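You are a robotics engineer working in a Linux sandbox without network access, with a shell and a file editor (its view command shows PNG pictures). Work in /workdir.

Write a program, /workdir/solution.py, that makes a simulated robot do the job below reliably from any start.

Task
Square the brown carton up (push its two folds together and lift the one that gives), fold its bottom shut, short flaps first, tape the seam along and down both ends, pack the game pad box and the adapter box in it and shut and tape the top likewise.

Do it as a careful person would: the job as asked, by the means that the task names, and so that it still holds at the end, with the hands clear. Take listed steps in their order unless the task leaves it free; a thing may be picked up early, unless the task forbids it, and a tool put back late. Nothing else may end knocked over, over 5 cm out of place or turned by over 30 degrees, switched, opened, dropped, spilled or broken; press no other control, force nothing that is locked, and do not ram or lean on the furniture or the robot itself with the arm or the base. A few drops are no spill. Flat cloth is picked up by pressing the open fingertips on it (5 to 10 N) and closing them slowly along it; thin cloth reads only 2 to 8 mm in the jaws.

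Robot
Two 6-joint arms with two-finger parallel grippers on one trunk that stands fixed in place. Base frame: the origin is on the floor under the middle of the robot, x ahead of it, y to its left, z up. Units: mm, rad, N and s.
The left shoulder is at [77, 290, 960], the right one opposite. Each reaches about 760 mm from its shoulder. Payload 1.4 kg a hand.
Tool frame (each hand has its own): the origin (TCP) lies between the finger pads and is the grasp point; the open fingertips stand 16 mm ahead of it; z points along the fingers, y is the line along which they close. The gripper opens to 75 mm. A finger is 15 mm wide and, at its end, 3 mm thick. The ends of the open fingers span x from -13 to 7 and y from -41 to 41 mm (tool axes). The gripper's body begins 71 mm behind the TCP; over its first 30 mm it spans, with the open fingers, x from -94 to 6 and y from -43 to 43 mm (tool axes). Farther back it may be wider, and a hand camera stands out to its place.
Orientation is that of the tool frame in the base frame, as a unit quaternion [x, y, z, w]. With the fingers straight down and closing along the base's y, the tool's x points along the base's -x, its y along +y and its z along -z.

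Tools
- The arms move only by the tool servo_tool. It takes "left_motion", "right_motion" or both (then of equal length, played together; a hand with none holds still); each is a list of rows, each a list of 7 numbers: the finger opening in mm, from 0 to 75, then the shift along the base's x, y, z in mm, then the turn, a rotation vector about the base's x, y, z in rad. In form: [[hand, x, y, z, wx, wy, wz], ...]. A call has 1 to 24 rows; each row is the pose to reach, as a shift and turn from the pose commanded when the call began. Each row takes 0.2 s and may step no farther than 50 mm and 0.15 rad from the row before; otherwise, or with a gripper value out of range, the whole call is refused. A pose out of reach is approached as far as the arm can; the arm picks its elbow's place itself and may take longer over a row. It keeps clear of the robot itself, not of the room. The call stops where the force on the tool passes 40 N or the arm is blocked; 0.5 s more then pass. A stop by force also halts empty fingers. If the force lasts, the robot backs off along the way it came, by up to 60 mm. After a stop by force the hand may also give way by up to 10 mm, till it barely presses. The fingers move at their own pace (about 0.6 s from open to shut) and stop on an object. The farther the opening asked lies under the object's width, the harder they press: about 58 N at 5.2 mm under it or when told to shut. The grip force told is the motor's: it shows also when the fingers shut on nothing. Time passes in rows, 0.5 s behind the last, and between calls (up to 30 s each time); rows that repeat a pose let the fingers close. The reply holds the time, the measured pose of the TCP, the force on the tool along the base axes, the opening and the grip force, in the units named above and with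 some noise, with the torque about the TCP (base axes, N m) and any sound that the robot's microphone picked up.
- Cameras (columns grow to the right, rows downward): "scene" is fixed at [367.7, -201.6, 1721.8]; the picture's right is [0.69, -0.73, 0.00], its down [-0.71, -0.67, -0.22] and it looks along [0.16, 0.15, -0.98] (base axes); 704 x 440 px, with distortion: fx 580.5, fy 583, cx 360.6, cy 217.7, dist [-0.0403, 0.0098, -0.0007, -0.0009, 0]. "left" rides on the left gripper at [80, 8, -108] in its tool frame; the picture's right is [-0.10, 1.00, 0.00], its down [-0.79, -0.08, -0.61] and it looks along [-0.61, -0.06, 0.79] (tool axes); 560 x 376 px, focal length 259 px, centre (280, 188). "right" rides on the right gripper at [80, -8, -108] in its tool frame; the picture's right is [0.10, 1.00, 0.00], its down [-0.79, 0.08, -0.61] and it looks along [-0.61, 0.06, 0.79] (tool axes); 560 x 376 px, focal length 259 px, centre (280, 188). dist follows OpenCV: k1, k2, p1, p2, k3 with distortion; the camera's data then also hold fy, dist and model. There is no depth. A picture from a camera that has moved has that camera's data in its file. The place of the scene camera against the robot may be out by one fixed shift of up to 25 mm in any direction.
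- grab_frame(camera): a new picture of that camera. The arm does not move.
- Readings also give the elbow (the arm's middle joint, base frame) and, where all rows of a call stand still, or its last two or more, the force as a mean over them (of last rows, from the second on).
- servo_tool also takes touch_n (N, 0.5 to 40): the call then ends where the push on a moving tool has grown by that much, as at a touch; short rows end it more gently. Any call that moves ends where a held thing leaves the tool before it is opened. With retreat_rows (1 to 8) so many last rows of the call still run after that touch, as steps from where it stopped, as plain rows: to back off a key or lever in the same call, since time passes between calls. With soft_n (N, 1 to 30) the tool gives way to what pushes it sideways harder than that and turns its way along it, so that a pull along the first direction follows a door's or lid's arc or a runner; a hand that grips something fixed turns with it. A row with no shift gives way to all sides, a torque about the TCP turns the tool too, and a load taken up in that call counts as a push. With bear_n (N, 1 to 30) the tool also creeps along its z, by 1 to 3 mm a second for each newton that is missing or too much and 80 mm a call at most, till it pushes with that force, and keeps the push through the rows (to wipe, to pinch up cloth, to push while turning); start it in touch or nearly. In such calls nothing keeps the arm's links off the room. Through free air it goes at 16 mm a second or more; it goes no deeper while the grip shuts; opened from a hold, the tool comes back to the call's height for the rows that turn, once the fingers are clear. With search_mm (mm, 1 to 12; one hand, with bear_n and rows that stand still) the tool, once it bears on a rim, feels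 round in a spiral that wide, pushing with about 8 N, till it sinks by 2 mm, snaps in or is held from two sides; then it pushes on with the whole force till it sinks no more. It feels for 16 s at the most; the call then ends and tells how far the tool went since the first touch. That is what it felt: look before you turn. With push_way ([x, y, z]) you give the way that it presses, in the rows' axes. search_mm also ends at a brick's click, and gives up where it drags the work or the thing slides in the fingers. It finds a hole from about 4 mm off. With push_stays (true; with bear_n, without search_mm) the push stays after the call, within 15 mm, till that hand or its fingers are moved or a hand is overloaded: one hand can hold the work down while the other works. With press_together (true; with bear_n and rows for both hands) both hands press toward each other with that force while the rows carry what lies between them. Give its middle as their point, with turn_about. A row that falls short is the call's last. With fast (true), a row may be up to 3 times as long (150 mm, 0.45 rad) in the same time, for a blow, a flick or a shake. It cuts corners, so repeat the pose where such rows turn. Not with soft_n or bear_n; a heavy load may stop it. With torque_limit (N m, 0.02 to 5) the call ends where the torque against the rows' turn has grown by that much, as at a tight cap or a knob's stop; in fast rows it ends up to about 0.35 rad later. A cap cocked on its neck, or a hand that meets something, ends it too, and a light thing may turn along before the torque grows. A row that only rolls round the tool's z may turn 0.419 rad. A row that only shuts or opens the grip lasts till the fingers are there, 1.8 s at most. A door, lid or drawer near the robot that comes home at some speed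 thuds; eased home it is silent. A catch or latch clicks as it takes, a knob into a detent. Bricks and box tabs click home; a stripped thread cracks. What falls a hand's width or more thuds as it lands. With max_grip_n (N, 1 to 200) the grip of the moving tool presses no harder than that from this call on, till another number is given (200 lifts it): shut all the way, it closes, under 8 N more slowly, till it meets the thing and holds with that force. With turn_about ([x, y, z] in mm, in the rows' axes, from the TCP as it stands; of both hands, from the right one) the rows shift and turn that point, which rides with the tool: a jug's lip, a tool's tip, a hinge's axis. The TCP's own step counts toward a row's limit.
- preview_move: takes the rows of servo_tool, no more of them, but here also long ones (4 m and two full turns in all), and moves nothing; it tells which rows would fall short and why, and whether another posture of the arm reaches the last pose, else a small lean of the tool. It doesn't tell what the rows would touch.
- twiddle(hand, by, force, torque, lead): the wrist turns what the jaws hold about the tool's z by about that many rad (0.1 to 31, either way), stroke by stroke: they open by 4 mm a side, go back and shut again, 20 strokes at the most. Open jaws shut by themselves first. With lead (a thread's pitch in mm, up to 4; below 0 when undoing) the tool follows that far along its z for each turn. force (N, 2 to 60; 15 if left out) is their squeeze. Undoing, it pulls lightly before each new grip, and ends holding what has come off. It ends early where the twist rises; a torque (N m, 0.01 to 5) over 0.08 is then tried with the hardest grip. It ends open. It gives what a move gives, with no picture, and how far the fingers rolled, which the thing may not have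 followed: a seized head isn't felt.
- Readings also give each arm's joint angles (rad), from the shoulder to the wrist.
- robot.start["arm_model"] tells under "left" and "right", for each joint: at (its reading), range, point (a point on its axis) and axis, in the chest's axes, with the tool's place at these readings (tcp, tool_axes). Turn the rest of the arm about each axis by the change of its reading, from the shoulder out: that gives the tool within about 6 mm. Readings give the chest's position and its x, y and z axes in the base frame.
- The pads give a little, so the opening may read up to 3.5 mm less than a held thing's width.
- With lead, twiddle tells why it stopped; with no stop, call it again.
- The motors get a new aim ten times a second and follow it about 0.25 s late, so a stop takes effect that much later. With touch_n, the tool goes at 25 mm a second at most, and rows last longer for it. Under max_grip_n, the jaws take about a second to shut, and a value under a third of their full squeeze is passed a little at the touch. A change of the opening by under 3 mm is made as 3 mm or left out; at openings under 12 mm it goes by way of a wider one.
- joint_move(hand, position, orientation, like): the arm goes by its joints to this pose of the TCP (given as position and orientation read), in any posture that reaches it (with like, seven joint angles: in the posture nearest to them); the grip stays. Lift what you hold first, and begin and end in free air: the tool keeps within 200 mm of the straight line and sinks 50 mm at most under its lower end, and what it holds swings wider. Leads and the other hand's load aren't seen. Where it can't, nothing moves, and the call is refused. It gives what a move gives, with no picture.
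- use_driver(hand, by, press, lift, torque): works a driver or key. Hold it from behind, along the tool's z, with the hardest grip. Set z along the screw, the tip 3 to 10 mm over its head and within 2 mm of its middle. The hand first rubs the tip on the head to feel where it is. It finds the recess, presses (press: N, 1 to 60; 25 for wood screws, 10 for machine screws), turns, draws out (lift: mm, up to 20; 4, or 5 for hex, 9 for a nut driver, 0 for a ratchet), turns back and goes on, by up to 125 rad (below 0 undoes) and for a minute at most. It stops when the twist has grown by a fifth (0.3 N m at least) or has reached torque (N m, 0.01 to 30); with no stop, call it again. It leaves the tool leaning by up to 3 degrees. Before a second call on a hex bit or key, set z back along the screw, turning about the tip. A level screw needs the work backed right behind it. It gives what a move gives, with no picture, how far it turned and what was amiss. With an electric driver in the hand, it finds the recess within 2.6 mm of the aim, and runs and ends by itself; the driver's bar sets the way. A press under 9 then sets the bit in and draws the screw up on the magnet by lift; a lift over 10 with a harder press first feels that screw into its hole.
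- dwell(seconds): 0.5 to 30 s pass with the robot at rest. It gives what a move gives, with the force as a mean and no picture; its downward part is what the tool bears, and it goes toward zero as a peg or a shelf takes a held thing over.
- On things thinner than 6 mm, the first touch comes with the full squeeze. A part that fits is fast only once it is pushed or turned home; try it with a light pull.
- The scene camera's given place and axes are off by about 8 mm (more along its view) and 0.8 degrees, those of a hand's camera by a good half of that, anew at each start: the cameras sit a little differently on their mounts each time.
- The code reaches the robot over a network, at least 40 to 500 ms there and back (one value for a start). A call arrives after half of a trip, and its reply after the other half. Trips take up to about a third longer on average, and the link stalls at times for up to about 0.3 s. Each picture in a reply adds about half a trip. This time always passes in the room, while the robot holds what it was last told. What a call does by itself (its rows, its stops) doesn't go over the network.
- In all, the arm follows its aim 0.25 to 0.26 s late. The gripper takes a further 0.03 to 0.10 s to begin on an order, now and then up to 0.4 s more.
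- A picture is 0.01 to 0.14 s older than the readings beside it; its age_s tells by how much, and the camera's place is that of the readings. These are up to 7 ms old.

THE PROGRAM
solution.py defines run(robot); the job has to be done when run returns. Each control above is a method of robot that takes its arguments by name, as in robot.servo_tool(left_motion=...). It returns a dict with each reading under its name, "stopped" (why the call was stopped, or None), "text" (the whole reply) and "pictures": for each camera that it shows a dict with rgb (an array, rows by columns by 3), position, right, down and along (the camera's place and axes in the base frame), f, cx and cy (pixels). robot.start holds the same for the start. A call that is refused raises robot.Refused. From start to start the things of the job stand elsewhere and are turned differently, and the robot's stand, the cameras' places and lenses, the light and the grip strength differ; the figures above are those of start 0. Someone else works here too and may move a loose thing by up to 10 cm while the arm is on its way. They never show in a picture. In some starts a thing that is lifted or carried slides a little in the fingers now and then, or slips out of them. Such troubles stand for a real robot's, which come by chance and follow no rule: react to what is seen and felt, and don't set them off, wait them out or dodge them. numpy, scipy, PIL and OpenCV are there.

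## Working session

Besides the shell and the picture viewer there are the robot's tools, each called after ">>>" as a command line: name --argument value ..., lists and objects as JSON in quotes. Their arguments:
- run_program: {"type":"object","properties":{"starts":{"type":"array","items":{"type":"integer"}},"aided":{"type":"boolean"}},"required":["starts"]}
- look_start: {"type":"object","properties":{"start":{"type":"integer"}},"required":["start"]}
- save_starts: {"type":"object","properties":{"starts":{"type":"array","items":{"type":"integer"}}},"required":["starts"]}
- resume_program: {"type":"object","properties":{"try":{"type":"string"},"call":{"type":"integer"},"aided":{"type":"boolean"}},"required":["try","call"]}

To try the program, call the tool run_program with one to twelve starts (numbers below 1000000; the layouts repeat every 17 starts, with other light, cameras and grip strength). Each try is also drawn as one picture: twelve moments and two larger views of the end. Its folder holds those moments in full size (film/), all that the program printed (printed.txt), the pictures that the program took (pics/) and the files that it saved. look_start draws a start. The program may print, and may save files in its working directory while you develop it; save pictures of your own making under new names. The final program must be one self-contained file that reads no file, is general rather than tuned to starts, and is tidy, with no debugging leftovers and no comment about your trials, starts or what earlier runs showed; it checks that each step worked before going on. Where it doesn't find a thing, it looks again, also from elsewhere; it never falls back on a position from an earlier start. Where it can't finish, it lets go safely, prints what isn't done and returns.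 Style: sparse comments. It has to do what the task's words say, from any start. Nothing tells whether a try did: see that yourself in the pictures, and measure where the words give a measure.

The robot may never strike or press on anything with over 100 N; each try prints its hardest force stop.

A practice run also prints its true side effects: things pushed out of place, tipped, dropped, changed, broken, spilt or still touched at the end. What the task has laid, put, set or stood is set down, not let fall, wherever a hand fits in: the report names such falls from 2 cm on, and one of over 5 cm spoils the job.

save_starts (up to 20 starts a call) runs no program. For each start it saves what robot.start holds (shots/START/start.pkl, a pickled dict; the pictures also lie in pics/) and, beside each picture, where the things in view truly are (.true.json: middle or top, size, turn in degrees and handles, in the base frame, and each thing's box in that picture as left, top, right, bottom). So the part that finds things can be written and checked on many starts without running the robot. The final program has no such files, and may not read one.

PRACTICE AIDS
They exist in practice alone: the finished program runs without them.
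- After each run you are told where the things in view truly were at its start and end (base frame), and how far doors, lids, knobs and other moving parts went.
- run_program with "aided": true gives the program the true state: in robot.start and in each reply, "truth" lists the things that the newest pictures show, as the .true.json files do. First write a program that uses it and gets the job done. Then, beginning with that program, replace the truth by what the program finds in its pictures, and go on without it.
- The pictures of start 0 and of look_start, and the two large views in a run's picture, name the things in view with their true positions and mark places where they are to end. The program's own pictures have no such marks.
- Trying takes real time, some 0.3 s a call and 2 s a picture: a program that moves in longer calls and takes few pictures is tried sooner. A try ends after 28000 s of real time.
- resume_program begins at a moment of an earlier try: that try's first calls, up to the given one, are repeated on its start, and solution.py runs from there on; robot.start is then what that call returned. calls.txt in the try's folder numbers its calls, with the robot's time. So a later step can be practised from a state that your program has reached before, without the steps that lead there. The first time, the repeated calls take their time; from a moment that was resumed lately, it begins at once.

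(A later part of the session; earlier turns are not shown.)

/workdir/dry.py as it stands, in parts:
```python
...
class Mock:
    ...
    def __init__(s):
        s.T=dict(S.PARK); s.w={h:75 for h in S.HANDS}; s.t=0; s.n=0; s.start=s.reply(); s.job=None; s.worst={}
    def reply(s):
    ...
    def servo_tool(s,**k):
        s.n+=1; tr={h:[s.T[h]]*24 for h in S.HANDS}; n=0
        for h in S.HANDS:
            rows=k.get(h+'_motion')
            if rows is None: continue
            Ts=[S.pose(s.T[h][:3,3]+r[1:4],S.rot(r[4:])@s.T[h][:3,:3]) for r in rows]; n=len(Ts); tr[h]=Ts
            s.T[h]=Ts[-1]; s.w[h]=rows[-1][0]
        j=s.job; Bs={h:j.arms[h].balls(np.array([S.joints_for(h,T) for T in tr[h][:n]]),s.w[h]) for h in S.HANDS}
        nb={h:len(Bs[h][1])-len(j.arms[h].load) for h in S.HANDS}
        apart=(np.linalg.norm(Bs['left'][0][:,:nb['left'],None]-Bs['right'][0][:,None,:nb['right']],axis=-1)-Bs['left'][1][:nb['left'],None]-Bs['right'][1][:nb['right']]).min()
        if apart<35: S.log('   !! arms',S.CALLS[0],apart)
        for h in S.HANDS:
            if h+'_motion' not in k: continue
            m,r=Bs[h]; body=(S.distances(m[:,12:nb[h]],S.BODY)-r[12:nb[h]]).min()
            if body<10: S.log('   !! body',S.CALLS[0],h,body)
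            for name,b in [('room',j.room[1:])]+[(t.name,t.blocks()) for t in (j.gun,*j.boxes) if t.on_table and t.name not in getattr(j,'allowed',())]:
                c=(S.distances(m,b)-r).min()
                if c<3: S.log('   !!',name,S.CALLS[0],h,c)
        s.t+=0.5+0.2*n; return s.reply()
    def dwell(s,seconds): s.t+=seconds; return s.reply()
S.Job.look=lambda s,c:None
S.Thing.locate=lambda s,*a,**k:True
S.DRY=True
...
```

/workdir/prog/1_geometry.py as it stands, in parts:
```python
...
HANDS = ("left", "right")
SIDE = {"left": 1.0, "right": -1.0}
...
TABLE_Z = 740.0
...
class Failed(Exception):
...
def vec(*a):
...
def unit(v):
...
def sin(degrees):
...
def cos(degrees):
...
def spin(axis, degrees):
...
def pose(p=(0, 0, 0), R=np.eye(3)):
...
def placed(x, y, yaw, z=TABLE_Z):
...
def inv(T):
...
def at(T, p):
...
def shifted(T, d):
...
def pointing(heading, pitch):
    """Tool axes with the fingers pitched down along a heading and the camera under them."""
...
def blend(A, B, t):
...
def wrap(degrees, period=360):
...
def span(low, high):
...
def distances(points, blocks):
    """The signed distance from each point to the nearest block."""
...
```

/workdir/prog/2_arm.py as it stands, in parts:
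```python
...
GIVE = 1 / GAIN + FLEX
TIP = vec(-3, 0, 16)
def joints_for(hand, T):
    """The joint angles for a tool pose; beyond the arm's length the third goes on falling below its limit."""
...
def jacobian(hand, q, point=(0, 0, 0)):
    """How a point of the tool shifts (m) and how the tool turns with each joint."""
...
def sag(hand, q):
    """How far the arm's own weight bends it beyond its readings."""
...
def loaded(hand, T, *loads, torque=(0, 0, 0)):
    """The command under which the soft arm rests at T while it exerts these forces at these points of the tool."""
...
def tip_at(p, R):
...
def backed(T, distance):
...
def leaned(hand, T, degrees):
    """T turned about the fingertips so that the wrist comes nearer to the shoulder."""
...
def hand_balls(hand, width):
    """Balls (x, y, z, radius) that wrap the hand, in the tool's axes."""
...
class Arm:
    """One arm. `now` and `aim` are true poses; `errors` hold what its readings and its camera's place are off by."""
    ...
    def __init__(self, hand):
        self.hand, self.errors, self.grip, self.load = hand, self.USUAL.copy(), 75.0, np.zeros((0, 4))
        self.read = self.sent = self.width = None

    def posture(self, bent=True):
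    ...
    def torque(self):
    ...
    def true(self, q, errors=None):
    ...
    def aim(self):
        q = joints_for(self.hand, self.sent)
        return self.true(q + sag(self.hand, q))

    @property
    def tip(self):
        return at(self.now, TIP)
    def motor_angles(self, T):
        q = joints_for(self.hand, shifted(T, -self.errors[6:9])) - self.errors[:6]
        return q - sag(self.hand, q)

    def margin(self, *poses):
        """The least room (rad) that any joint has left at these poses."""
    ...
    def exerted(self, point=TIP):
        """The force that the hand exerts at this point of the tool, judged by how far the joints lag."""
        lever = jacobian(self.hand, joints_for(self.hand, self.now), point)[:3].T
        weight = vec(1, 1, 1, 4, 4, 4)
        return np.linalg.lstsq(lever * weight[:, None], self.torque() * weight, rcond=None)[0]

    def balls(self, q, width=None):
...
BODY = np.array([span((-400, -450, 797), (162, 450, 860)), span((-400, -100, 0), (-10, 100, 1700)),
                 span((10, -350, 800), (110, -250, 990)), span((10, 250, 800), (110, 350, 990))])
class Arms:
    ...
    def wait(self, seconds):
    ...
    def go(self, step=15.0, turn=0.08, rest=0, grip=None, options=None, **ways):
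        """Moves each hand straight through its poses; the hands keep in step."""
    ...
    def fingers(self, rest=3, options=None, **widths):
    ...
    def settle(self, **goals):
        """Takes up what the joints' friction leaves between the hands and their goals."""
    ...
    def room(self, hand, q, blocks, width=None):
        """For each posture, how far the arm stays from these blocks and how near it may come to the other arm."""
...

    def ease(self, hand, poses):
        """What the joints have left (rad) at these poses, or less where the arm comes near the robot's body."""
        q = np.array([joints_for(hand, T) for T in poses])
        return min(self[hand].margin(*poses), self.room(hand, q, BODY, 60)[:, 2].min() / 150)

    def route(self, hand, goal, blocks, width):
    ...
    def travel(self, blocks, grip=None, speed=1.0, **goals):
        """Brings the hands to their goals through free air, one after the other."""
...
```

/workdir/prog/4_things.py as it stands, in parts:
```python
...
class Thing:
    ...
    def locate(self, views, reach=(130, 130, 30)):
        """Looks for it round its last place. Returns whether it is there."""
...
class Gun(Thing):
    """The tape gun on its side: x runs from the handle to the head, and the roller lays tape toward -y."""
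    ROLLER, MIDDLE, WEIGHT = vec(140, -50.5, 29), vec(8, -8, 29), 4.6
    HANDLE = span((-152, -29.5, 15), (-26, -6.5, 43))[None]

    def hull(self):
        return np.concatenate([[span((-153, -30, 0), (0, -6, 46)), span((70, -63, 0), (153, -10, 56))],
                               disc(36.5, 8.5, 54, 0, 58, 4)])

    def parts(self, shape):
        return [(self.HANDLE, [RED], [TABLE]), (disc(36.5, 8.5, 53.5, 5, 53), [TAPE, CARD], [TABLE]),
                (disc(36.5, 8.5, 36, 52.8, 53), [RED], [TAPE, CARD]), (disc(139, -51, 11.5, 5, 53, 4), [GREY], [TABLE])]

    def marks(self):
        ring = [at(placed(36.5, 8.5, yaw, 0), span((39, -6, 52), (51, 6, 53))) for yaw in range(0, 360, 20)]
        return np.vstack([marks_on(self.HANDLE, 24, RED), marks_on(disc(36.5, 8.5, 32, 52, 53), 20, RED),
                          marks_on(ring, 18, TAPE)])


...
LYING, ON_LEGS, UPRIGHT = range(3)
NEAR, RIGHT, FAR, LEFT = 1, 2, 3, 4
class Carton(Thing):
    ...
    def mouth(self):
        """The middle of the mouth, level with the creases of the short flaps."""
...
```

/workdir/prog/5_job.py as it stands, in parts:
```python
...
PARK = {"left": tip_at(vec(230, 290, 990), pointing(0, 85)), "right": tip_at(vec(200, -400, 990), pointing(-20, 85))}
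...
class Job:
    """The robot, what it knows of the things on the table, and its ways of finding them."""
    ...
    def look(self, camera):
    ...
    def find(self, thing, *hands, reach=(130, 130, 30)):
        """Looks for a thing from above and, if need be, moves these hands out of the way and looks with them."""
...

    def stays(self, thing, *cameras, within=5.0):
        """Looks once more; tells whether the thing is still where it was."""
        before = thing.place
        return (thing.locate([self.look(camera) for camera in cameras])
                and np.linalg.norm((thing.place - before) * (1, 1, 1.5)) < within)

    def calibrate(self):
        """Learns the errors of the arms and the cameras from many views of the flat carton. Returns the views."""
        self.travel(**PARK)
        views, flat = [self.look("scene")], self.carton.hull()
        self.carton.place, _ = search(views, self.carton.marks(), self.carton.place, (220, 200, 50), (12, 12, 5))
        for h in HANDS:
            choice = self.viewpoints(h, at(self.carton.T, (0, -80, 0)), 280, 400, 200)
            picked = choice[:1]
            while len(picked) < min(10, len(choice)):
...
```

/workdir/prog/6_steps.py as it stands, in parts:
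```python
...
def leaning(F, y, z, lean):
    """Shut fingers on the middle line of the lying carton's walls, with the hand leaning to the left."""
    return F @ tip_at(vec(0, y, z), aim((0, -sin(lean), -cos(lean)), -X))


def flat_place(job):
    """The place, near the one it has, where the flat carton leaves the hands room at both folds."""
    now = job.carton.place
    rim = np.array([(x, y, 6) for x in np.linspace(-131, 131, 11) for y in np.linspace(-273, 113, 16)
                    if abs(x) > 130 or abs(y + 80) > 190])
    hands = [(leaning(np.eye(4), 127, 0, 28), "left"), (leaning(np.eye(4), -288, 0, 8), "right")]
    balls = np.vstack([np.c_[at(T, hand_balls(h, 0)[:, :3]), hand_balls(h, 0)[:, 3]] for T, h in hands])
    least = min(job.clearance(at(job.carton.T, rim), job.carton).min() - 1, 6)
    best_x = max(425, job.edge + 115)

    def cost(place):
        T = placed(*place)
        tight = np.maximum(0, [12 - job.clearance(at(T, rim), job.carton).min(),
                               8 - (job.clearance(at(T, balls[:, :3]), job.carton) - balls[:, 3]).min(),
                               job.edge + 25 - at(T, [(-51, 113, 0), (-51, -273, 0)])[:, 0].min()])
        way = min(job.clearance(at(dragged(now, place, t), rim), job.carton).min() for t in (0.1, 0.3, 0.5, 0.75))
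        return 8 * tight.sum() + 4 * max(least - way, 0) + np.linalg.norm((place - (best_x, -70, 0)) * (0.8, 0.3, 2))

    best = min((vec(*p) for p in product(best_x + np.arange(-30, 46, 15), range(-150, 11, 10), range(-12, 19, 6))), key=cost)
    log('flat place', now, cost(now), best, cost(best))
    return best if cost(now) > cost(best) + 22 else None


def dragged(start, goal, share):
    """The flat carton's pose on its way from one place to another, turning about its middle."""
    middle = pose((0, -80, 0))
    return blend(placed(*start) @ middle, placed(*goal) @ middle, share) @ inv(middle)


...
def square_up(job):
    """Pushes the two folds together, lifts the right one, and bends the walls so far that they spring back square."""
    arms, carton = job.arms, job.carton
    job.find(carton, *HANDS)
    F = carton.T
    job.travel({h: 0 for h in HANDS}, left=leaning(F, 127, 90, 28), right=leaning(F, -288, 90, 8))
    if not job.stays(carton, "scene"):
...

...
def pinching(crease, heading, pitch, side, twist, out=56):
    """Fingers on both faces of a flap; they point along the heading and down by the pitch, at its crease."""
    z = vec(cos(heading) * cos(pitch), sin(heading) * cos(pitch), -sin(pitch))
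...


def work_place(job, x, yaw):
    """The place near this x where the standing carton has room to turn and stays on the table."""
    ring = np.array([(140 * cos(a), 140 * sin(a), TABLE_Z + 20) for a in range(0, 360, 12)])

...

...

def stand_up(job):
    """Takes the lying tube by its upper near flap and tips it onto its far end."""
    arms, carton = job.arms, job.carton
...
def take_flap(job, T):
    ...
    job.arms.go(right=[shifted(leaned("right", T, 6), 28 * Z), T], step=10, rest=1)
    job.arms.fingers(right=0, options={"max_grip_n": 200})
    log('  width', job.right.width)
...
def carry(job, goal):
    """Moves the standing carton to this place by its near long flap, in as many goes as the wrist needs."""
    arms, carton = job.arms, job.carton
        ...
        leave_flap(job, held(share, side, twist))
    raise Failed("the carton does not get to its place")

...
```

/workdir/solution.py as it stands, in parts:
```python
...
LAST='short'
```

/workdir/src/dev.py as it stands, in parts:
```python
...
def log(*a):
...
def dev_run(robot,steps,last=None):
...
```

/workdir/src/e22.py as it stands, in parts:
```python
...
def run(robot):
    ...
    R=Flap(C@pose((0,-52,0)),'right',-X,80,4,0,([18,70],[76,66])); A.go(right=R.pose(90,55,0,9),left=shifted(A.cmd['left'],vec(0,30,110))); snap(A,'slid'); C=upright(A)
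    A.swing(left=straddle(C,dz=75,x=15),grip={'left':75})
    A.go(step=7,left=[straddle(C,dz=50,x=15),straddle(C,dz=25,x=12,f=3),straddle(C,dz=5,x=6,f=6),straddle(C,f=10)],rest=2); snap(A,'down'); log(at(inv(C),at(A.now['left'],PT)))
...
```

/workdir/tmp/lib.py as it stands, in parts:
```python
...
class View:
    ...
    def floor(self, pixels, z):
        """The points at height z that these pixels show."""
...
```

```bash
cd /workdir && python3 - <<'E'
import re
p='prog/2_arm.py'; s=open(p).read()
s=s.replace('''        self.hand, self.errors, self.grip, self.load = hand, self.USUAL.copy(), 75.0, np.zeros((0, 4))
        self.read = self.sent = self.width = None
''','''        self.hand, self.errors, self.grip = hand, self.USUAL.copy(), 75.0
        self.read = self.sent = self.width = None
        self.carry()

    def carry(self, weight=0.0, middle=(0, 0, 0), balls=np.zeros((0, 4))):
        """Takes note of a load: its weight, its middle and balls that wrap it, in the tool's axes."""
        self.weight, self.middle, self.load = weight, vec(*middle), balls

    def bearing(self, q):
        """The joint torques that hold the load up."""
        return self.weight * jacobian(self.hand, q, self.middle)[2] if self.weight else 0.0
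''')
s=s.replace('''        return self.true(q + sag(self.hand, q))

    @property
    def tip''','''        return self.true(q + sag(self.hand, q) - GIVE * self.bearing(q - GIVE * self.bearing(q)))

    @property
    def tip''')
s=s.replace('''        return q - sag(self.hand, q)

''','''        return q - sag(self.hand, q) + GIVE * self.bearing(q)

''')
s=s.replace('''        lever = jacobian(self.hand, joints_for(self.hand, self.now), point)[:3].T
        weight = vec(1, 1, 1, 4, 4, 4)
        return np.linalg.lstsq(lever * weight[:, None], self.torque() * weight, rcond=None)[0]
''','''        q, trust = joints_for(self.hand, self.now), vec(1, 1, 1, 4, 4, 4)
        lever = jacobian(self.hand, q, point)[:3].T
        return np.linalg.lstsq(lever * trust[:, None], (self.torque() - self.bearing(q)) * trust, rcond=None)[0]
''')
s=s.replace('''    def ease(self, hand, poses):
        """What the joints have left (rad) at these poses, or less where the arm comes near the robot's body."""
        q = np.array([joints_for(hand, T) for T in poses])
        return min(self[hand].margin(*poses), self.room(hand, q, BODY, 60)[:, 2].min() / 150)
''','''    def ease(self, hand, poses, blocks, width):
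        """What the joints have left (rad) at these poses, or less where the arm comes near the blocks or the body."""
        q = np.array([joints_for(hand, T) for T in poses])
        return min(self[hand].margin(*poses), self.room(hand, q, blocks, width)[:, [0, 2]].min() / 150)
''')
open(p,'w').write(s)

p='prog/5_job.py'; s=open(p).read()
a=s.index('    def stays('); b=s.index('    def calibrate(')
s=s[:a]+'''    def approach(self, thing, goals, grip, cameras=("scene",)):
        """Brings the hands to the poses that goals() gives for the thing's place, anew if it is moved meanwhile."""
        for _ in range(4):
            before, poses = thing.place, goals()
            self.travel(grip, **poses)
            if not thing.locate([self.look(camera) for camera in cameras]):
                self.travel(**{h: PARK[h] for h in poses})
                self.find(thing, *poses)
            elif np.linalg.norm((thing.place - before) * (1, 1, 2)) < 12:
                return
        raise Failed(f"the {thing.name} does not stay in its place")

    def easiest(self, options, ways, *but, width=60, cost=lambda *option: 0):
        """The option whose ways (lists of poses, by hand) leave the arms enough room at the least cost."""
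        blocks, best = self.blocks(self.carton, *but)[1:], (np.inf, None)
        for option in sorted(options, key=lambda option: cost(*option)):
            if cost(*option) >= best[0]:
                break
            ease = min(self.arms.ease(h, poses, blocks, width) for h, poses in ways(*option).items())
            best = min(best, (cost(*option) + max(0.12 - ease, 0) + 5 * max(0.03 - ease, 0), option), key=lambda b: b[0])
        log('   easiest', best[1], best[0] - cost(*best[1]))
        return best[1]

'''+s[b:]
open(p,'w').write(s)
E
git -C /workdir status >/dev/null 2>&1 || echo nogit
rm prog/6_steps.py
cat > prog/6_square.py <<'E'


# ---------------------------------------------------------------- squaring up

LEFT_FOLD, RIGHT_FOLD = 111.0, -273.4


def leaning(F, y, z, lean):
    """Shut fingers on the middle line of the lying carton's walls, with the hand leaning to the left."""
    return F @ tip_at(vec(0, y, z), aim((0, -sin(lean), -cos(lean)), -X))


def dragged(start, goal, share):
    """The flat carton's pose on its way from one place to another, turning about its middle."""
    middle = pose((0, -80, 0))
    return blend(placed(*start) @ middle, placed(*goal) @ middle, share) @ inv(middle)


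def flat_place(job):
    """The place where the flat carton leaves the hands room at both folds, or None if it lies well enough."""
    now, blocks = job.carton.place, job.blocks(job.carton)[1:]
    rim = np.array([(x, y, 6) for x in np.linspace(-131, 131, 11) for y in np.linspace(-273, 113, 16)
                    if abs(x) > 130 or abs(y + 80) > 190])
    hands = [(leaning(np.eye(4), LEFT_FOLD + 16, 0, 28), "left"), (leaning(np.eye(4), RIGHT_FOLD - 15, 0, 8), "right")]
    balls = np.vstack([np.c_[at(T, hand_balls(h, 0)[:, :3]), hand_balls(h, 0)[:, 3]] for T, h in hands])
    least = min(distances(at(job.carton.T, rim), blocks).min() - 1, 6)
    best_x = max(425, job.edge + 115)

    def cost(place):
        T = placed(*place)
        tight = np.maximum(0, [12 - distances(at(T, rim), blocks).min(),
                               4 - (distances(at(T, balls[:, :3]), blocks) - balls[:, 3]).min(),
                               job.edge + 25 - at(T, [(-51, 113, 0), (-51, -273, 0)])[:, 0].min()])
        way = min(distances(at(dragged(now, place, t), rim), blocks).min() for t in (0.1, 0.3, 0.5, 0.75))
        return 8 * tight.sum() + 4 * max(least - way, 0) + np.linalg.norm((place - (best_x, -70, 0)) * (0.8, 0.3, 2))

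    best = min((vec(*p) for p in product(best_x + np.arange(-30, 46, 15), range(-150, 11, 10), range(-12, 19, 6))), key=cost)
    log('flat place', now, cost(now), best, cost(best))
    return best if cost(now) > cost(best) + 22 else None


def drag(job, goal):
    """Drags the flat carton under two fingertips."""
    arms, carton, holds = job.arms, job.carton, {}

    def on(h, share, z, x, y, roll, lean):
        R = leaned(h, tip_at(at(carton.T, (x, y, 0)), pointing(roll, 90)), lean)[:3, :3]
        return tip_at(at(dragged(carton.place, goal, share), (x, y, z)), R)

    def pressing(h, share, z, press, pull=0.0):
        T, ahead = (on(h, t, z, *holds[h]) for t in (share, share + 0.01))
        way = (ahead - T)[:3, 3]
        return loaded(h, T, (pull * way / max(np.linalg.norm(way), 0.2) - press * Z, TIP))

    def above():
        for h, ys in (("left", (65, 30, -5)), ("right", (-225, -190))):
            spots = [(x, y) for x in (0, -35, 35, -85, 85) for y in ys
                     if min(at(T, (x, y, 0))[0] for T in (carton.T, placed(*goal))) > job.edge + 25]
            holds[h] = job.easiest(
                [(*spot, roll, lean) for spot in spots or [(85, ys[0])] for roll in (0, -45, 45, -90, 90) for lean in (0, 7, 14)],
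                lambda *hold: {h: [on(h, t, z, *hold) for t in (0, 1) for z in (6, 70)]}, width=0,
                cost=lambda x, y, roll, lean: (abs(x) + abs(y - ys[0]) + abs(roll) / 4 + 2 * lean) / 2000)
        return {h: on(h, 0, 70, *holds[h]) for h in HANDS}

    job.approach(carton, above, {h: 0 for h in HANDS})
    arms.go(step=10, rest=1, **{h: [pressing(h, 0, *p) for p in ((20, 0), (8, 4), (6, 8))] for h in HANDS})
    arms.go(step=7, turn=0.04, rest=2, **{h: [pressing(h, t, 6, 8, 2) for t in np.linspace(0, 1, 5)] for h in HANDS})
    arms.go(step=10, **{h: [pressing(h, 1, *p) for p in ((6, 4), (20, 0), (70, 0))] for h in HANDS})
    carton.place = goal


def lay_straight(job):
    for _ in range(4):
        job.find(job.carton, *HANDS)
        goal = flat_place(job) if job.carton.shape[0] < 8 else None
        if goal is None:
            return
        drag(job, goal)


def square_up(job):
    """Pushes the two folds together, lifts the right one, and bends the walls so far that they spring back square."""
    arms, carton = job.arms, job.carton
    job.find(carton, *HANDS)
    first = carton.shape[0] if carton.shape[0] > 6 else 0
    touch = {"left": vec(0, LEFT_FOLD, 0), "right": vec(0, RIGHT_FOLD, 0)}

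    def across(angle):
        return unit((0, 220 + 160 * cos(angle), -160 * sin(angle)))

    def slid(angle):
        return np.interp(angle, (max(55, first), max(100, first + 15)), (0, np.clip(-185 - carton.place[1], -110, 0)))

    def left(angle, force=0.0, off=(0, 0, 0)):
        _, y, z = touch["left"] + off + vec(0, slid(angle), np.interp(angle, (30, 50), (1, 14)))
        y += np.interp(angle, (30, 50, 90, 115), (0, -6, 4, 12))
        T = leaning(carton.T, y, z, np.interp(angle, (50, 115), (28, 55)))
        return loaded("left", T, (carton.T[:3, :3] @ vec(0, -force * across(angle)[1], -force * (angle < 35) / 5), TIP))

    def right(angle, force=0.0, off=(0, 0, 0)):
        r, c, s = np.interp(angle, (30, 90), (163, 152)), cos(angle), sin(angle)
        lift = r * s - 5 * max(c, 0) * (angle > 0) + np.interp(angle, (90, 170), (0, 6))
        _, y, z = touch["right"] + off + vec(0, slid(angle) + 163 - r * c - 3 * s, lift)
        push = force * across(angle) if angle <= 115 else vec(0, 1.5, -force)
        return loaded("right", leaning(carton.T, y, z, np.interp(angle, (40, 115), (8, 40))), (carton.T[:3, :3] @ push, TIP))

    def apart(z, y=16.0):
        return {"left": left(first, 0, (0, y + first / 9, z)), "right": right(first, 0, (0, -y, z))}

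    def tips():
        return {h: at(inv(carton.T), arms[h].tip) for h in HANDS}

    job.approach(carton, lambda: apart(90 if first < 45 else 50), {h: 0 for h in HANDS})
    arms.go(**apart(15))
    if not first:
        arms.go(step=5, rest=2, **apart(-14))
        touch = {h: vec(0, touch[h][1], tip[2]) for h, tip in tips().items()}
        arms.go(step=5, rest=1, left=left(0, 0, (0, 16, -4)), right=right(0, 0, (0, -15, 0)))
        arms.go(step=3, rest=2, left=left(0, 0, (0, -6, -4)), right=right(0, 0, (0, 8, 0)))
        touch = {h: vec(0, tip[1], touch[h][2]) for h, tip in tips().items()}
        log('folds', *touch.values())
    else:
        arms.go(step=5, **apart(0, 6))
    for stage in (((2, 6), (2, 10), (8, 22), (15, 18)), ((22, 12), (30, 7), (45, 5.5), (55, 4)),
                  ((65, 4), (75, 4), (90, 4), (100, 4), (115, 4))):
        stage = [step for step in stage if step[0] > first]
        if stage:
            arms.go(left=[left(*step) for step in stage], right=[right(*step) for step in stage], step=10, rest=2)
            log('  arc', stage[-1], *tips().values())
    arms.go(right=right(116, 8), step=10, rest=2)
    held = tips()["left"][1] - 12 - LEFT_FOLD
    arms.go(left=[shifted(arms.left.now, carton.T[:3, :3] @ vec(0, 25, 40)), leaning(carton.T, held + 230, 170, 45)])
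    arms.go(right=[right(125, 7), right(135, 6), right(150, 5)], step=10)
    log('  over', *tips().values())
    arms.wait(10)
    arms.go(right=[right(*step) for step in ((135, 1), (120, 1), (105, 0), (100, 0))]
            + [right(100, 0, (0, -55, 0)), right(100, 0, (0, -100, 60))], step=10)
    carton.place, carton.shape[0] = np.r_[at(carton.T, (0, held, 0))[:2], carton.place[2]], 90
    carton.doubt = vec(15, 0.1, 0.1, 0.1, 0.1)
    job.travel(left=PARK["left"])
    job.find(carton, "left")


# ---------------------------------------------------------------- moving the carton by a flap

def pinching(crease, heading, pitch, side, twist, out=56):
    """Fingers on both faces of a flap; they point along the heading and down by the pitch, at its crease."""
    z = vec(cos(heading) * cos(pitch), sin(heading) * cos(pitch), -sin(pitch))
    return pose(crease - out * z, aim(z, side * vec(-sin(heading), cos(heading), 0)) @ spin(Y, twist))


def work_place(job, x, yaw):
    """The place near this x where the standing carton has room to turn and stays on the table."""
    ring = np.array([(140 * cos(a), 140 * sin(a), TABLE_Z + 20) for a in range(0, 360, 12)])
    blocks = job.blocks(job.carton)[1:]

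    def cost(p):
        return (np.linalg.norm(p[:2] - (x, -85)) + 4 * max(job.edge + 100 + 0.4 * abs(yaw) - p[0], 0)
                + 3 * max(22 - distances(ring + p, blocks).min(), 0))

    return np.r_[min((vec(*p, 0) for p in product(range(380, 480, 5), range(-150, -40, 5))), key=cost)[:2], yaw]


def stand_up(job):
    """Takes the lying tube by its upper near flap and tips it onto its far end."""
    arms, carton, plan = job.arms, job.carton, []

    def way(x, y, heading, twist):
        top = vec(0, -80 * cos(carton.shape[0]), 1.5 + 80 * sin(carton.shape[0]))
        start = np.r_[at(carton.T, top)[:2], carton.place[2]]

        def tipped(angle, lift, pitch=None):
            *middle, yaw = start + min(angle / 70, 1) * (vec(x, y, heading) - start)
            C = placed(*middle, yaw, TABLE_Z + 131 * sin(angle) + 83 * cos(angle) + lift) @ pose(R=spin(Y, angle))
            return pinching(at(C, top - 51 * X), yaw, pitch or angle + 3, -1, twist, 54)

        steps = [(0, 0, 10), *((angle, 20) for angle in range(10, 71, 10)), (84, 12), (84, -2)]
        poses = [tipped(*step) for step in steps]
        away = shifted(leaned("right", poses[-1], 22), 62 * Z + spin(Z, heading) @ (8 * X))
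        return {"right": [backed(poses[0], 50), *poses, away]}

    def before():
        plan[:] = job.easiest(product(max(job.edge + 130, 405) + vec(0, 20), (-200, -170, -140), (38, 45, 52), (10, 15, 20, 25)),
                              way, cost=lambda x, y, heading, twist: (heading + abs(twist - 15) - y / 10) / 2000)
        return {"right": way(*plan)["right"][0]}

    job.approach(carton, before, {"right": 60}, ("scene", "right"))
    poses = way(*plan)["right"]
    arms.go(right=poses[1], step=10, rest=1)
    pinch(job)
    arms.go(right=[loaded("right", T, (Z, 60 * Z)) for T in poses[2:-2]], step=12, turn=0.07)
    arms.go(right=poses[-2], step=5, rest=2)
    arms.fingers(right=45)
    arms.go(right=poses[-1], step=10)
    carton.stance, carton.place, carton.doubt = ON_LEGS, vec(*plan[:3]), vec(4, 3, 3, 5, 3)
    job.find(carton, "left")


def pinch(job):
    job.arms.fingers(right=0, options={"max_grip_n": 200})
    log('  width', job.right.width)
    if not 1.2 < job.right.width < 8:
        raise Failed("the flap is not between the fingers")


def over_flap(T):
    """The way up from a pinch on a standing flap."""
    return [T, shifted(leaned("right", T, 6), 28 * Z), shifted(leaned("right", T, 15), 58 * Z)]


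def carry(job, goal):
    """Moves the standing carton to this place by its near long flap, in as many goes as the wrist needs."""
    arms, carton, plan = job.arms, job.carton, []
    lift = 6 if carton.stance == ON_LEGS else 2

    def held(share, side, twist, z=0.0):
        x, y, yaw = carton.place + share * (goal - carton.place)
        crease = at(placed(x, y, yaw, TABLE_Z + carton.height + 4 + z), (-81.5, 80 * cos(carton.shape[0]), 0))
        return pinching(crease, yaw, 87, side, twist)

    def way(share, side, twist):
        return {"right": [*over_flap(held(0, side, twist))[::-1],
                          *(held(t * share, side, twist, lift) for t in (0, 0.33, 0.67, 1)),
                          *over_flap(held(share, side, twist))]}

    def above():
        plan[:] = job.easiest(product((1, 0.8, 0.6, 0.45, 0.3), (-1, 1), range(-25, 26, 5)), way,
                              cost=lambda share, side, twist: 0.3 * (1 - share) + abs(twist) / 3000)
        return {"right": way(*plan)["right"][0]}

    for _ in range(5):
        job.find(carton, "left")
        if np.linalg.norm((carton.place - goal) * (1, 0.6, 2.5)) < 14:
            return
        job.approach(carton, above, {"right": 45})
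        poses = way(*plan)["right"]
        log('carry', carton.place, goal, plan)
        arms.go(right=poses[1:3], step=10, rest=1)
        pinch(job)
        arms.go(right=poses[3:-2], step=7, turn=0.06, rest=2)
        arms.fingers(right=36)
        arms.go(right=poses[-2:], step=12)
        carton.place = carton.place + plan[0] * (goal - carton.place)
    raise Failed("the carton does not get to its place")
E
cat > prog/7_flaps.py <<'E'


# ---------------------------------------------------------------- folding the flaps

def on_short_flap(C, hand, angle, off=0.0, force=0.0, x=0.0):
    out = Y * SIDE[hand]
    along, normal = Z * cos(angle) - out * sin(angle), out * cos(angle) + Z * sin(angle)
    R = pointing(-90 * SIDE[hand], np.interp(angle, (0, 90, 135), (42, 50, 62)))
    T = C @ tip_at(x * X + 110 * out + 55 * along + (6 + off) * normal, R)
    return loaded(hand, T, (-force * C[:3, :3] @ normal, TIP))


def push_short_flaps(job, grip, left_x, left_end):
    """Pushes both short flaps in at once, so far that they spring back level, and leaves the hands on them."""
    arms, carton, x = job.arms, job.carton, {"left": left_x, "right": 0}
    carry(job, work_place(job, 400, -7))
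    job.approach(carton, lambda: {h: on_short_flap(carton.mouth, h, 0, 40, 0, x[h]) for h in HANDS}, grip)
    C, end = carton.mouth, {"left": left_end, "right": 152}
    arms.go(rest=1, **{h: on_short_flap(C, h, 0, 12, 0, x[h]) for h in HANDS})
    steps = [(3, 1), (10, 1), *((angle, 3) for angle in range(20, 141, 10)), (152, 4)]
    arms.go(step=6, **{h: [on_short_flap(C, h, min(angle, end[h]), 0, force, x[h]) for angle, force in steps] for h in HANDS})
    log('short', *(at(inv(C), arms[h].tip) for h in HANDS))
    arms.wait(9)
    carton.shape[[RIGHT, LEFT]] = 86
    return C


def off_short_flap(C, hand):
    return [on_short_flap(C, hand, angle) for angle in (130, 110, 90, 70)] + [on_short_flap(C, hand, 60, 50)]


def fold_bottom_short_flaps(job):
    C = push_short_flaps(job, {h: 75 for h in HANDS}, 0, 152)
    job.arms.go(step=8, **{h: off_short_flap(C, h) for h in HANDS})
    job.travel(left=PARK["left"])
    job.find(job.carton, "left")


def fold_top_short_flaps(job):
    """The boxes keep the left flap from being bent far enough, so it is held down till the far long flap catches it."""
    arms, carton = job.arms, job.carton
    C = push_short_flaps(job, {"left": 0, "right": 75}, -25, 105)
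    holding = loaded("left", C @ tip_at(vec(-30, 66, 0), pointing(-90, 38)), (-4 * Z, TIP))
    arms.go(step=8, rest=1, left=holding, right=off_short_flap(C, "right"))
    arms.go(right=shifted(arms.right.aim, vec(0, -50, 70)))

    def tucking(angle, twist, out=56):
        return pinching(at(carton.mouth, (81.5, -62, 4)), carton.place[2], 90 - angle, -1, twist, out)

    twist, = job.easiest([(t,) for t in range(-35, -9, 5)], lambda t: {"right": [tucking(0, t, 112), tucking(0, t), tucking(54, t)]},
                         cost=lambda t: abs(t + 20) / 1000)
    job.approach(carton, lambda: {"right": tucking(0, twist, 112)}, {"right": 40})
    arms.go(right=tucking(0, twist), step=10, rest=1)
    pinch(job)
    arms.go(step=5, turn=0.04, right=[loaded("right", tucking(angle, twist), (-3 * Z, np.zeros(3)), torque=-0.5 * C[:3, 1])
                                      for angle in (15, 30, 42, 54)])
    arms.wait(5)
    arms.go(right=tucking(31, twist), step=5, turn=0.05, rest=1)
    arms.fingers(right=30)
    arms.go(right=tucking(29, twist, 115), step=10)
    arms.go(left=[backed(arms.left.aim, 20), shifted(backed(arms.left.aim, 60), 20 * Z)], step=10)
    carton.shape[FAR] = 29
    job.travel(left=PARK["left"])
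    job.find(carton, "left")


class LongFlap:
    """The far flap with the left hand's shut fingers, or the near one with the right hand's open fingers, at
    `along` on the seam."""

    def __init__(self, C, hand, along, pitches):
        self.hand, self.out, self.pitches = hand, C[:3, 0] * SIDE[hand], pitches
        self.crease = at(C, (80 * SIDE[hand], along, 4))
        self.heading = math.degrees(math.atan2(C[1, 0], C[0, 0])) + (-155 if hand == "left" else 0)

    def normal(self, angle):
        return self.out * cos(angle) + Z * sin(angle)

    def touch(self, angle, radius, off=0.0, force=0.0, push=None):
        tip = self.crease + radius * self.normal(angle + 90) + (8 + off) * self.normal(angle)
        T = tip_at(tip, pointing(self.heading, np.interp(angle, (10, 70), self.pitches)))
        return loaded(self.hand, T, (-force * self.normal(angle if push is None else push), TIP))

    def read(self, arms):
        """The flap's angle and the fingertips' distance from its crease."""
        d = arms[self.hand].tip - self.crease
        radius = math.sqrt(max((d @ self.out) ** 2 + d[2] ** 2 - 64, 1))
        return math.degrees(math.atan2(-d @ self.out, d[2]) + math.atan2(8, radius)), radius


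def fold(arms, flap, back, height, angle):
    """Folds a long flap down in small steps, while the other hand backs the carton at this height."""
    force, radius, home, backing = 4.2, 58, flap.crease, at(back.touch(0, height, -1), TIP)
    for _ in range(18):
        push = max(angle, 0) + 3
        sideways = force * cos(push)
        arms.go(step=8, **{flap.hand: flap.touch(min(angle + 11, 88), 58 + np.clip((58 - radius) / 2, -8, 8), 0, force, push),
                           back.hand: back.touch(0, height, -1, max(sideways - 0.25 * force * sin(push), 0))})
        give = (arms[back.hand].tip - backing) @ back.out
        flap.crease = home - flap.out * (max(give, -4) + 0.9 * sideways)
        angle, radius = flap.read(arms)
        force = np.clip(-arms[flap.hand].exerted() @ flap.normal(angle), 4.8, 9)
        log('   fold', flap.hand, angle, radius, force, give)
        if angle > 78:
            flap.crease = home - flap.out * max(give, -4)
            arms.go(step=8, rest=2, **{flap.hand: flap.touch(90, 56, 0, 9), back.hand: back.touch(0, height, 6)})
            return
    raise Failed("a long flap does not fold")


def straddling(C, z=0.0, force=0.0, x=0.0, y=75.0):
    """The left hand's open fingers on both long flaps."""
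    return loaded("left", C @ tip_at(vec(x, y, 13 + z), pointing(-90, 52)), (-force * Z, TIP))


def fold_long_flaps(job):
    """Folds the far flap, then the near one, and ends with the left hand holding both shut."""
    arms, carton = job.arms, job.carton
    first = carton.shape[FAR] if carton.shape[FAR] > 15 else -4

    def sides(along, right_pitches):
        return LongFlap(carton.mouth, "left", along, (30, 40)), LongFlap(carton.mouth, "right", along, right_pitches)

    def beside():
        far, near = sides(0, (40, 40))
        return {"left": far.touch(0, 60, 30), "right": near.touch(0, 40, 35)}

    job.approach(carton, beside, {"left": 0, "right": 75})
    far, near = sides(0, (40, 40))
    height = 24 if carton.shape[NEAR] < 15 else -6
    arms.go(step=8, left=[far.touch(0, 58, 12), far.touch(first, 58, 5)], right=[near.touch(0, height, 10), near.touch(0, height, 1)])
    fold(arms, far, near, height, first)
    arms.wait(6)
    arms.go(step=10, left=[far.touch(70, 58, 5), far.touch(45, 58, 20), far.touch(10, 40, 30)], right=near.touch(0, 40, 35))
    carton.shape[FAR] = 52

    first = carton.shape[NEAR] if carton.shape[NEAR] > 15 else -4

    def beside_end():
        far, near = sides(-50, (76, 66))
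        return {"left": far.touch(0, 10, 30), "right": near.touch(0, 70, 30)}

    job.approach(carton, beside_end, {})
    far, near = sides(-50, (76, 66))
    arms.go(step=8, left=[far.touch(0, -6, 10), far.touch(0, -6, 1)], right=[near.touch(0, 58, 14), near.touch(first, 58, 8)])
    fold(arms, near, far, -6, first)
    carton.shape[NEAR] = 90
    arms.go(left=[far.touch(0, 10, 30), far.touch(0, 90, 40)])

    job.approach(carton, lambda: {"left": straddling(carton.mouth, 75, 0, 15)}, {"left": 75})
    C = carton.mouth
    arms.go(step=7, rest=2, left=[straddling(C, *step) for step in ((50, 0, 15), (25, 3, 12), (5, 6, 6), (0, 10), (0, 16))])
    log('straddle', at(inv(C), arms.left.tip))
    if at(inv(C), arms.left.tip)[2] > 20:
        raise Failed("the long flaps do not lie flat")
    arms.go(step=10, right=[near.touch(90, 56), near.touch(90, 56, 50)])
    carton.shape[[NEAR, FAR]] = 90
E
cat > prog/8_tape.py <<'E'


# ---------------------------------------------------------------- taping

def gun_grip(pitch, side):
    """The tool's pose on the gun's handle; side 1 has the camera toward the handle's end, -1 toward the head."""
    return pose((-58, -18, 23), aim((cos(pitch), 0, -sin(pitch)), -side * vec(sin(pitch), 0, cos(pitch))))


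TAPING_GRIP = gun_grip(70, -1)


def lift_gun(job, grip, height):
    """Takes the gun, which lies under the hand, by its handle."""
    arms, gun = job.arms, job.gun
    T = gun.T @ grip
    arms.go(right=shifted(T, 25 * Z), step=14)
    arms.settle(right=shifted(T, 25 * Z))
    arms.go(right=shifted(arms.right.aim, -25 * Z), step=8, rest=1)
    arms.fingers(right=0, options={"max_grip_n": 200})
    log('  gun width', arms.right.width)
    if not 18 < arms.right.width < 30:
        raise Failed("the tape gun's handle is not between the fingers")
    if job.gun_home is None:
        job.gun_home = gun.place
    gun.on_table, gun.grip = False, grip
    arms.right.carry(gun.WEIGHT, at(inv(grip), gun.MIDDLE), np.c_[at(inv(grip), gun.BALLS[:, :3]), gun.BALLS[:, 3]])
    arms.go(right=shifted(T, height * Z), step=12)


def lay_gun(job, place):
    """Sets the gun, which is over this place, down."""
    arms, gun = job.arms, job.gun
    T = placed(*place) @ gun.grip
    arms.go(right=[shifted(T, 14 * Z), shifted(T, 2 * Z)], step=10, rest=1)
    arms.right.carry()
    arms.go(right=T, step=5, rest=1)
    arms.fingers(right=55)
    gun.on_table, gun.place = True, place
    arms.go(right=shifted(T, 75 * Z))


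def move_gun(job, goal, within):
    """Moves the gun across the table, in as many goes as the wrist needs."""
    gun, plan = job.gun, []

    def reached(share):
        return gun.place + share * np.r_[(goal - gun.place)[:2], wrap(goal[2] - gun.place[2])]

    def way(share, pitch, side):
        return {"right": [shifted(placed(*reached(t * share)) @ gun_grip(pitch, side), z * Z)
                          for t, z in ((0, 75), (0, 0), (0.5, 20), (1, 0), (1, 75))]}

    def above():
        plan[:] = job.easiest(product((1, 0.7, 0.45), (90, 80, 70, 60), (1, -1)), way, gun,
                              cost=lambda share, pitch, side: 0.3 * (1 - share) + (90 - pitch) / 1000)
        return {"right": way(*plan)["right"][0]}

    for _ in range(5):
        job.find(gun, "right")
        if np.linalg.norm((reached(1) - gun.place) * (1, 1, 2.5)) < within:
            return
        job.approach(gun, above, {"right": 55}, ("scene", "right"))
        place = reached(plan[0])
        lift_gun(job, gun_grip(*plan[1:]), 20)
        job.arms.go(right=shifted(placed(*place) @ gun.grip, 20 * Z), step=12, turn=0.07)
        lay_gun(job, place)
    raise Failed("the tape gun does not get to its place")


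def gun_rest(job):
    """A free place where the gun can be taken with the camera toward its head, as taping needs."""
    blocks, balls = job.blocks(job.carton, job.gun)[1:], job.gun.BALLS

    def cost(x, y, yaw):
        T = placed(x, y, yaw)
        tight = max(20 - (distances(at(T, balls[:, :3]), blocks) - balls[:, 3]).min(), 0)
        return (np.linalg.norm((x - 435, y + 505, 2 * yaw - 110)) + 5 * tight
                + 3 * max(job.edge + 25 - at(T, (-153, 0, 0))[0], 0)) / 1000

    return vec(*job.easiest(product(range(390, 481, 15), (-535, -520, -505, -490), (50, 55, 60, 65)),
                            lambda *place: {"right": [shifted(placed(*place) @ TAPING_GRIP, z * Z) for z in (0, 130)]},
                            job.gun, cost=cost))


def ready_gun(job):
    move_gun(job, gun_rest(job), 22)


def take_gun(job):
    gun = job.gun

    def above():
        if job.right.margin(*(shifted(gun.T @ TAPING_GRIP, z * Z) for z in (0, 130))) < 0.02:
            ready_gun(job)
        return {"right": shifted(gun.T @ TAPING_GRIP, 75 * Z)}

    job.approach(gun, above, {"right": 55}, ("scene", "right"))
    lift_gun(job, TAPING_GRIP, 130)


def put_gun_down(job):
    place = gun_rest(job)
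    job.travel(right=shifted(placed(*place) @ job.gun.grip, 60 * Z))
    lay_gun(job, place)


def pinning(C, force=0.0, z=0.0, x=10.0, y=-45.0, brace=0.0):
    """The left hand's shut fingers on the seam, out of the gun's way."""
    T = tip_at(at(C, (x, y, 9 + z)), pointing(-100, 40))
    return loaded("left", T, (brace * C[:3, 1] - force * Z, TIP))


def tape_seam(job):
    """Lays one strip up the right end, along the seam and down the left end, while the left hand holds the carton."""
    arms, carton, gun = job.arms, job.carton, job.gun
    take_gun(job)

    def rolling(y, z, lean, push=(0, 0)):
        C = carton.mouth
        u, v = -cos(lean) * Z - sin(lean) * C[:3, 1], sin(lean) * Z - cos(lean) * C[:3, 1]
        R = np.c_[u, v, np.cross(u, v)]
        T = pose(at(C, (0, y, z + 7)) - R @ gun.ROLLER, R) @ gun.grip
        return loaded("right", T, (C[:3, :3] @ vec(0, *push), at(inv(gun.grip), gun.ROLLER)))

    def rep(tag):
        G = inv(carton.mouth) @ arms.right.now @ inv(gun.grip)
        log(tag, 'roller', at(G, gun.ROLLER) - 7 * Z, 'lean', math.degrees(math.atan2(-G[1, 0], -G[2, 0])), 'F',
            arms.right.exerted(at(inv(gun.grip), gun.ROLLER)) @ carton.mouth[:3, :3], 'L', at(inv(carton.mouth), arms.left.tip), arms.heard)
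        arms.heard = []

    job.approach(carton, lambda: {"right": rolling(-190, 60, 20)}, {})
    rep('ready'); job.look('right')
    C = carton.mouth
    arms.go(right=[rolling(-150, 0, 15), rolling(-140, -48, 15)])
    arms.go(right=rolling(-125, -48, 15, (6.5, 0)), step=6, rest=3); rep('wall')
    arms.go(right=[rolling(-125, -25, 15, (6.5, 1)), rolling(-125, -10, 17, (5.5, 1))], step=5); rep('up')
    arms.go(right=[rolling(-125, 0, 20, (3, 0)), rolling(-121.5, 8.5, 22, (2, -3)), rolling(-113, 12, 24, (0.5, -7))], step=4); rep('edge')
    arms.go(right=[rolling(-95, 12, 25, (0, -8)), rolling(-72, 12, 25, (0, -8))], step=5); rep('top')
    arms.go(left=[straddling(C), straddling(C, 15, y=130), straddling(C, 40, x=200, y=170)])
    job.travel({"left": 0}, left=pinning(C, 0, 70, 260, 90))
    arms.go(right=[rolling(-20, 12, 36, (0, -8)), rolling(95, 12, 38, (0, -8))], step=8); rep('t95')
    arms.go(left=[pinning(C, 0, 50, 120, -30), pinning(C, 0, 15)])
    arms.go(left=pinning(C, 16), step=8, rest=2); rep('pin'); job.look('scene')
    arms.go(right=[rolling(113, 12, 44, (0, -7)), rolling(121.5, 8.5, 52, (0, -4)), rolling(125, 0, 57, (-1, -2)),
                   rolling(125, -10, 60, (-2, -1))], step=4); rep('edge')
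    arms.go(right=rolling(125, -12, 60, (-6, -1)), left=pinning(C, 16, brace=2), step=5); rep('on')
    arms.go(right=rolling(125, -55, 60, (-6, -1)), step=5); rep('w55')
    for lean in (48, 40, 34, 26):
        arms.go(right=rolling(125, -55, lean, (-4.5, -1)), turn=0.04)
        cut = "snap" in arms.heard; rep('cut%d' % lean)
        if cut:
            break
    arms.go(right=rolling(160, -45, 30), left=pinning(C, 10), step=6); rep('away')
    arms.go(left=[pinning(C), pinning(C, 0, 40, 100), pinning(C, 0, 70, 230, 40)])
    arms.go(right=[rolling(160, 50, 25), rolling(60, 80, 20), rolling(-190, 80, 20)])
    put_gun_down(job)
    job.travel(left=PARK["left"])
    job.find(carton, "left")


def face_seam(job):
    carry(job, work_place(job, 410, 63))
E
cat > prog/9_pack.py <<'E'


# ---------------------------------------------------------------- turning over and packing

DIAGONAL = math.degrees(math.atan2(83, 113))


def on_edge(hand, B, pitch, off=0.0, force=0.0):
    """Open fingertips on both sides of an upright edge of the carton, whose walls have their middle at B."""
    s = SIDE[hand]
    corner, out = vec(83 * s, 113 * s, -21), unit((s, s, 0))
    d = spin(Z, 16 * s) @ -out
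    y = np.cross(d, Z) * -1
    y *= np.sign(y @ vec(s, -s, 0))
    T = B @ tip_at(corner - 34 * y * (1, -1, 0) + off * out, pointing(math.degrees(math.atan2(d[1], d[0])), pitch))
    return loaded(hand, T, (-force * B[:3, :3] @ unit(corner * (1, 1, 0)) + Z * force / 12, TIP))


def turn_over(job):
    """Holds the carton between two opposite edges and rolls it over about the line through them."""
    arms, carton = job.arms, job.carton
    goal = work_place(job, 400, -10 - DIAGONAL)

    def holding(x, y, z, heading, roll, left, right, off=0.0, force=0.0):
        B = pose((x, y, z), spin(Z, heading) @ spin(Y, roll) @ spin(Z, DIAGONAL)) @ pose(21 * Z)
        return {"left": on_edge("left", B, left, off, force), "right": on_edge("right", B, right, off, force)}

    def move(steps, **options):
        poses = [holding(*step) for step in steps]
        arms.go(**{h: [pair[h] for pair in poses] for h in HANDS}, **options)

    def standing(up=0.0):
        return vec(*carton.place[:2], TABLE_Z + carton.height - 68 + up, carton.place[2] - DIAGONAL, 0, 35, 38)

    job.approach(carton, lambda: holding(*standing(60), 60), {h: 68 for h in HANDS})
    start = standing()
    move([(*start, 35), (*start, 6)], step=10, rest=1)
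    move([(*start, 0, 1), (*start, 0, 6)], step=2, rest=2)
    stops = [start] + [vec(*goal[:2], *stop) for stop in (
        (900, 10, 0, 30, 32), (925, 10, 30, 22, 20), (932, 10, 60, 0, 0), (930, 5, 90, -20, -22), (915, 0, 120, -25, -25),
        (890, -8, 150, -30, -30), (835, -10, 180, -42, -42), (792, -10, 180, -48, -48))]
    stops[1][:2] = (start[:2] + goal[:2]) / 2
    for a, b in zip(stops, stops[1:]):
        move([(*(a + t * (b - a)), 0, 6) for t in np.linspace(0, 1, 7)[1:]], step=10, turn=0.07, rest=1)
        log('  roll', b[4], *(np.r_[at(inv(holding(*b)[h]), arms[h].tip) - TIP, np.linalg.norm(arms[h].exerted())] for h in HANDS))
    end = stops[-1]
    move([(*end, 0, 1), (*end, 10), (*(end + vec(0, 0, 50, 0, 0, 0, 0)), 45)], step=5)
    carton.stance, carton.place, carton.shape = UPRIGHT, goal, vec(carton.shape[0], 0, 0, 0, 0)
    job.travel(**PARK)
    job.find(carton, *HANDS)


def pack(job, box, lane, shift):
    """Sets a box down in this lane of the carton, toward its left end; the fingers hold it `shift` off its middle."""
    arms, carton, plan = job.arms, job.carton, []
    height = box.size[2] - 4

    def grasp(way, lean):
        return box.T @ pose((way * shift, 0, height), aim(-Z, way * X) @ spin(Y, lean))

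    def inside(x, y, z, lean):
        """The hand with the box's underside z over the carton's floor."""
        R = spin(Y, -lean) @ aim(-Z, -Y) @ spin(Y, plan[1])
        return carton.mouth @ pose((x, y, 7 - carton.height + height + z), R)

    def above():
        plan[:] = job.easiest(product((-1, 1), (0, -6, -12, -18)), lambda *p: {"left": [grasp(*p), shifted(grasp(*p), 70 * Z)]},
                              *job.boxes, width=75, cost=lambda way, lean: -lean / 200)
        return {"left": shifted(grasp(*plan), 70 * Z)}

    job.find(box, "left")
    job.approach(box, above, {"left": 75}, ("scene", "left"))
    T = grasp(*plan)
    arms.go(left=shifted(T, 22 * Z), step=12)
    arms.settle(left=shifted(T, 22 * Z))
    arms.go(left=shifted(arms.left.aim, -22 * Z), step=8, rest=1)
    arms.fingers(left=0, options={"max_grip_n": 15})
    if abs(arms.left.width - box.size[1]) > 5:
        raise Failed(f"the {box.name} is not between the fingers")
    box.on_table = False
    reach = box.size[0] / 2 - 28
    arms.left.carry(0, balls=np.array([(*at(inv(T) @ box.T, (x, 0, 24)), 36) for x in (-reach, 0, reach)]))
    arms.go(left=shifted(T, 70 * Z))
    lean = 8 if lane > 0 else 2
    job.approach(carton, lambda: {"left": inside(-30, 0, 205, 22)}, {})
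    arms.go(step=10, rest=1, left=[inside(0, 0, 195, 20), inside(0, -8, 112, 10), inside(0.8 * lane, -10, 62, lean + 1),
                                   inside(lane, 4, 38, lean)])
    arms.go(left=inside(lane, 4, -3, lean), step=5, rest=2)
    log('  down', at(inv(inside(lane, 4, 0, lean)), arms.left.tip) - TIP, arms.left.width)
    arms.fingers(left=68, options={"max_grip_n": 200})
    arms.left.carry()
    arms.go(step=12, left=[inside(lane, 4, 45, lean), inside(lane / 2, 0, 75, lean + 2), inside(0, 0, 112, 10), inside(0, 0, 178, 20)])
    job.travel(left=PARK["left"])
    job.find(carton, "left")


def pack_game_pad(job):
    pack(job, job.boxes[0], 42, 26)


def pack_adapter(job):
    pack(job, job.boxes[1], -28, 22)


def put_gun_back(job):
    move_gun(job, job.gun_home, 20)
    job.travel(**PARK)
E
python3 - <<'E'
p='/workdir/prog/4_things.py'; s=open(p).read()
s=s.replace('''    HANDLE = span((-152, -29.5, 15), (-26, -6.5, 43))[None]
''','''    HANDLE = span((-152, -29.5, 15), (-26, -6.5, 43))[None]
    BALLS = np.array([(-135, -18, 29, 22), (-95, -18, 29, 22), (36.5, 8.5, 29, 58), (95, -30, 29, 36), (130, -40, 29, 34)])
    grip = None
''')
open(p,'w').write(s)
E
cat > src/t1.py <<'E'
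DEV_STEPS=[('survey',Job.survey),('lay',lay_straight),('square',square_up),('stand',stand_up),('short',fold_bottom_short_flaps),
 ('gun',ready_gun),('face',face_seam),('long',fold_long_flaps),('tape',tape_seam),('turn',turn_over),('pad',pack_game_pad),('adapter',pack_adapter),
 ('short2',fold_top_short_flaps),('face2',face_seam),('long2',fold_long_flaps),('tape2',tape_seam),('back',put_gun_back)]
def run(robot):
    dev_run(robot,DEV_STEPS,LAST)
E
python3 - <<'E'
p='/workdir/dry.py'; s=open(p).read()
s=s.replace("s.T[h]=Ts[-1]; s.w[h]=rows[-1][0]","""s.T[h]=Ts[-1]; s.w[h]=rows[-1][0]
            if s.w[h]==0:
                f=[x.name for x in traceback.extract_stack()]
                s.w[h]=3 if 'pinch' in f else 24 if 'lift_gun' in f else 55.5 if 'pack' in f else s.held.get(h,0)
            s.held[h]=s.w[h] if rows[-1][0]==0 else 0""").replace("s.job=None;","s.job=None; s.held={};")
s=s.replace("and t.name not in getattr(j,'allowed',())]","and not any(x.name in ('lift_gun','lay_gun') or (x.name=='pack' and t in j.boxes) for x in traceback.extract_stack())]")
s=s.replace("S.Job.look=lambda s,c:None","S.Job.look=lambda s,c:None\nS.Arm.torque=lambda s:np.zeros(6)")
open(p,'w').write(s)
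E
./mk back; python3 w/mklay.py >/dev/null; time V=1 python3 dry.py lay back 15 | tr '|' '\n' | grep -v "fold \|roller\|width" | cut -c1-150 | tr '\n' '|'
```

```text
nogit
# 15 t=51 calls=15 == lay | flat place [440. -85.   0.] 12.82 [425. -90.   0.] 6.0 | == square | !! game pad box 4 left -3.74 | !! game pad box 5 left -5.92 | !! game pad box 6 left -3.8 | folds [  0. 105. -13.] [   0.  -265.4  -14. ] | arc (15, 18) [-10.1  17.5  28.2] [ -11.  -155.    20.4] | arc (55, 4) [ 0.6 80.2 11.6] [   1.4 -172.7  106.3] | arc (115, 4) [-2.   6.6  9. ] [   2.3 -120.2  108.8] | REACH 12 right -0.06 | !! arms 12 28.86 | over [ -0.  113.6 170. ] [ 14.6 -46.5  33.8] | REACH 14 right -0.07 | !! arms 14 33.05 | == stand | easiest (np.float64(405.0), -200, 38, 15) 0.0 | FAILED 16   File "/workdir/solution.py", line 843, in approach | self.travel(grip, **poses) | ~~~~~~~~~~~^^^^^^^^^^^^^^^ | File "/workdir/solution.py", line 796, in travel | self.arms.travel(self.blocks(), grip, **goals) | ~~~~~~~~~~~~~~~~^^^^^^^^^^^^^^^^^^^^^^^^^^^^^^ | File "/workdir/solution.py", line 438, in travel | raise Failed(f"no free way for the {waiting[0]} hand") | solution.Failed: no free way for the right hand | |
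real	0m46.769s
user	0m46.562s
sys	0m0.394s
```

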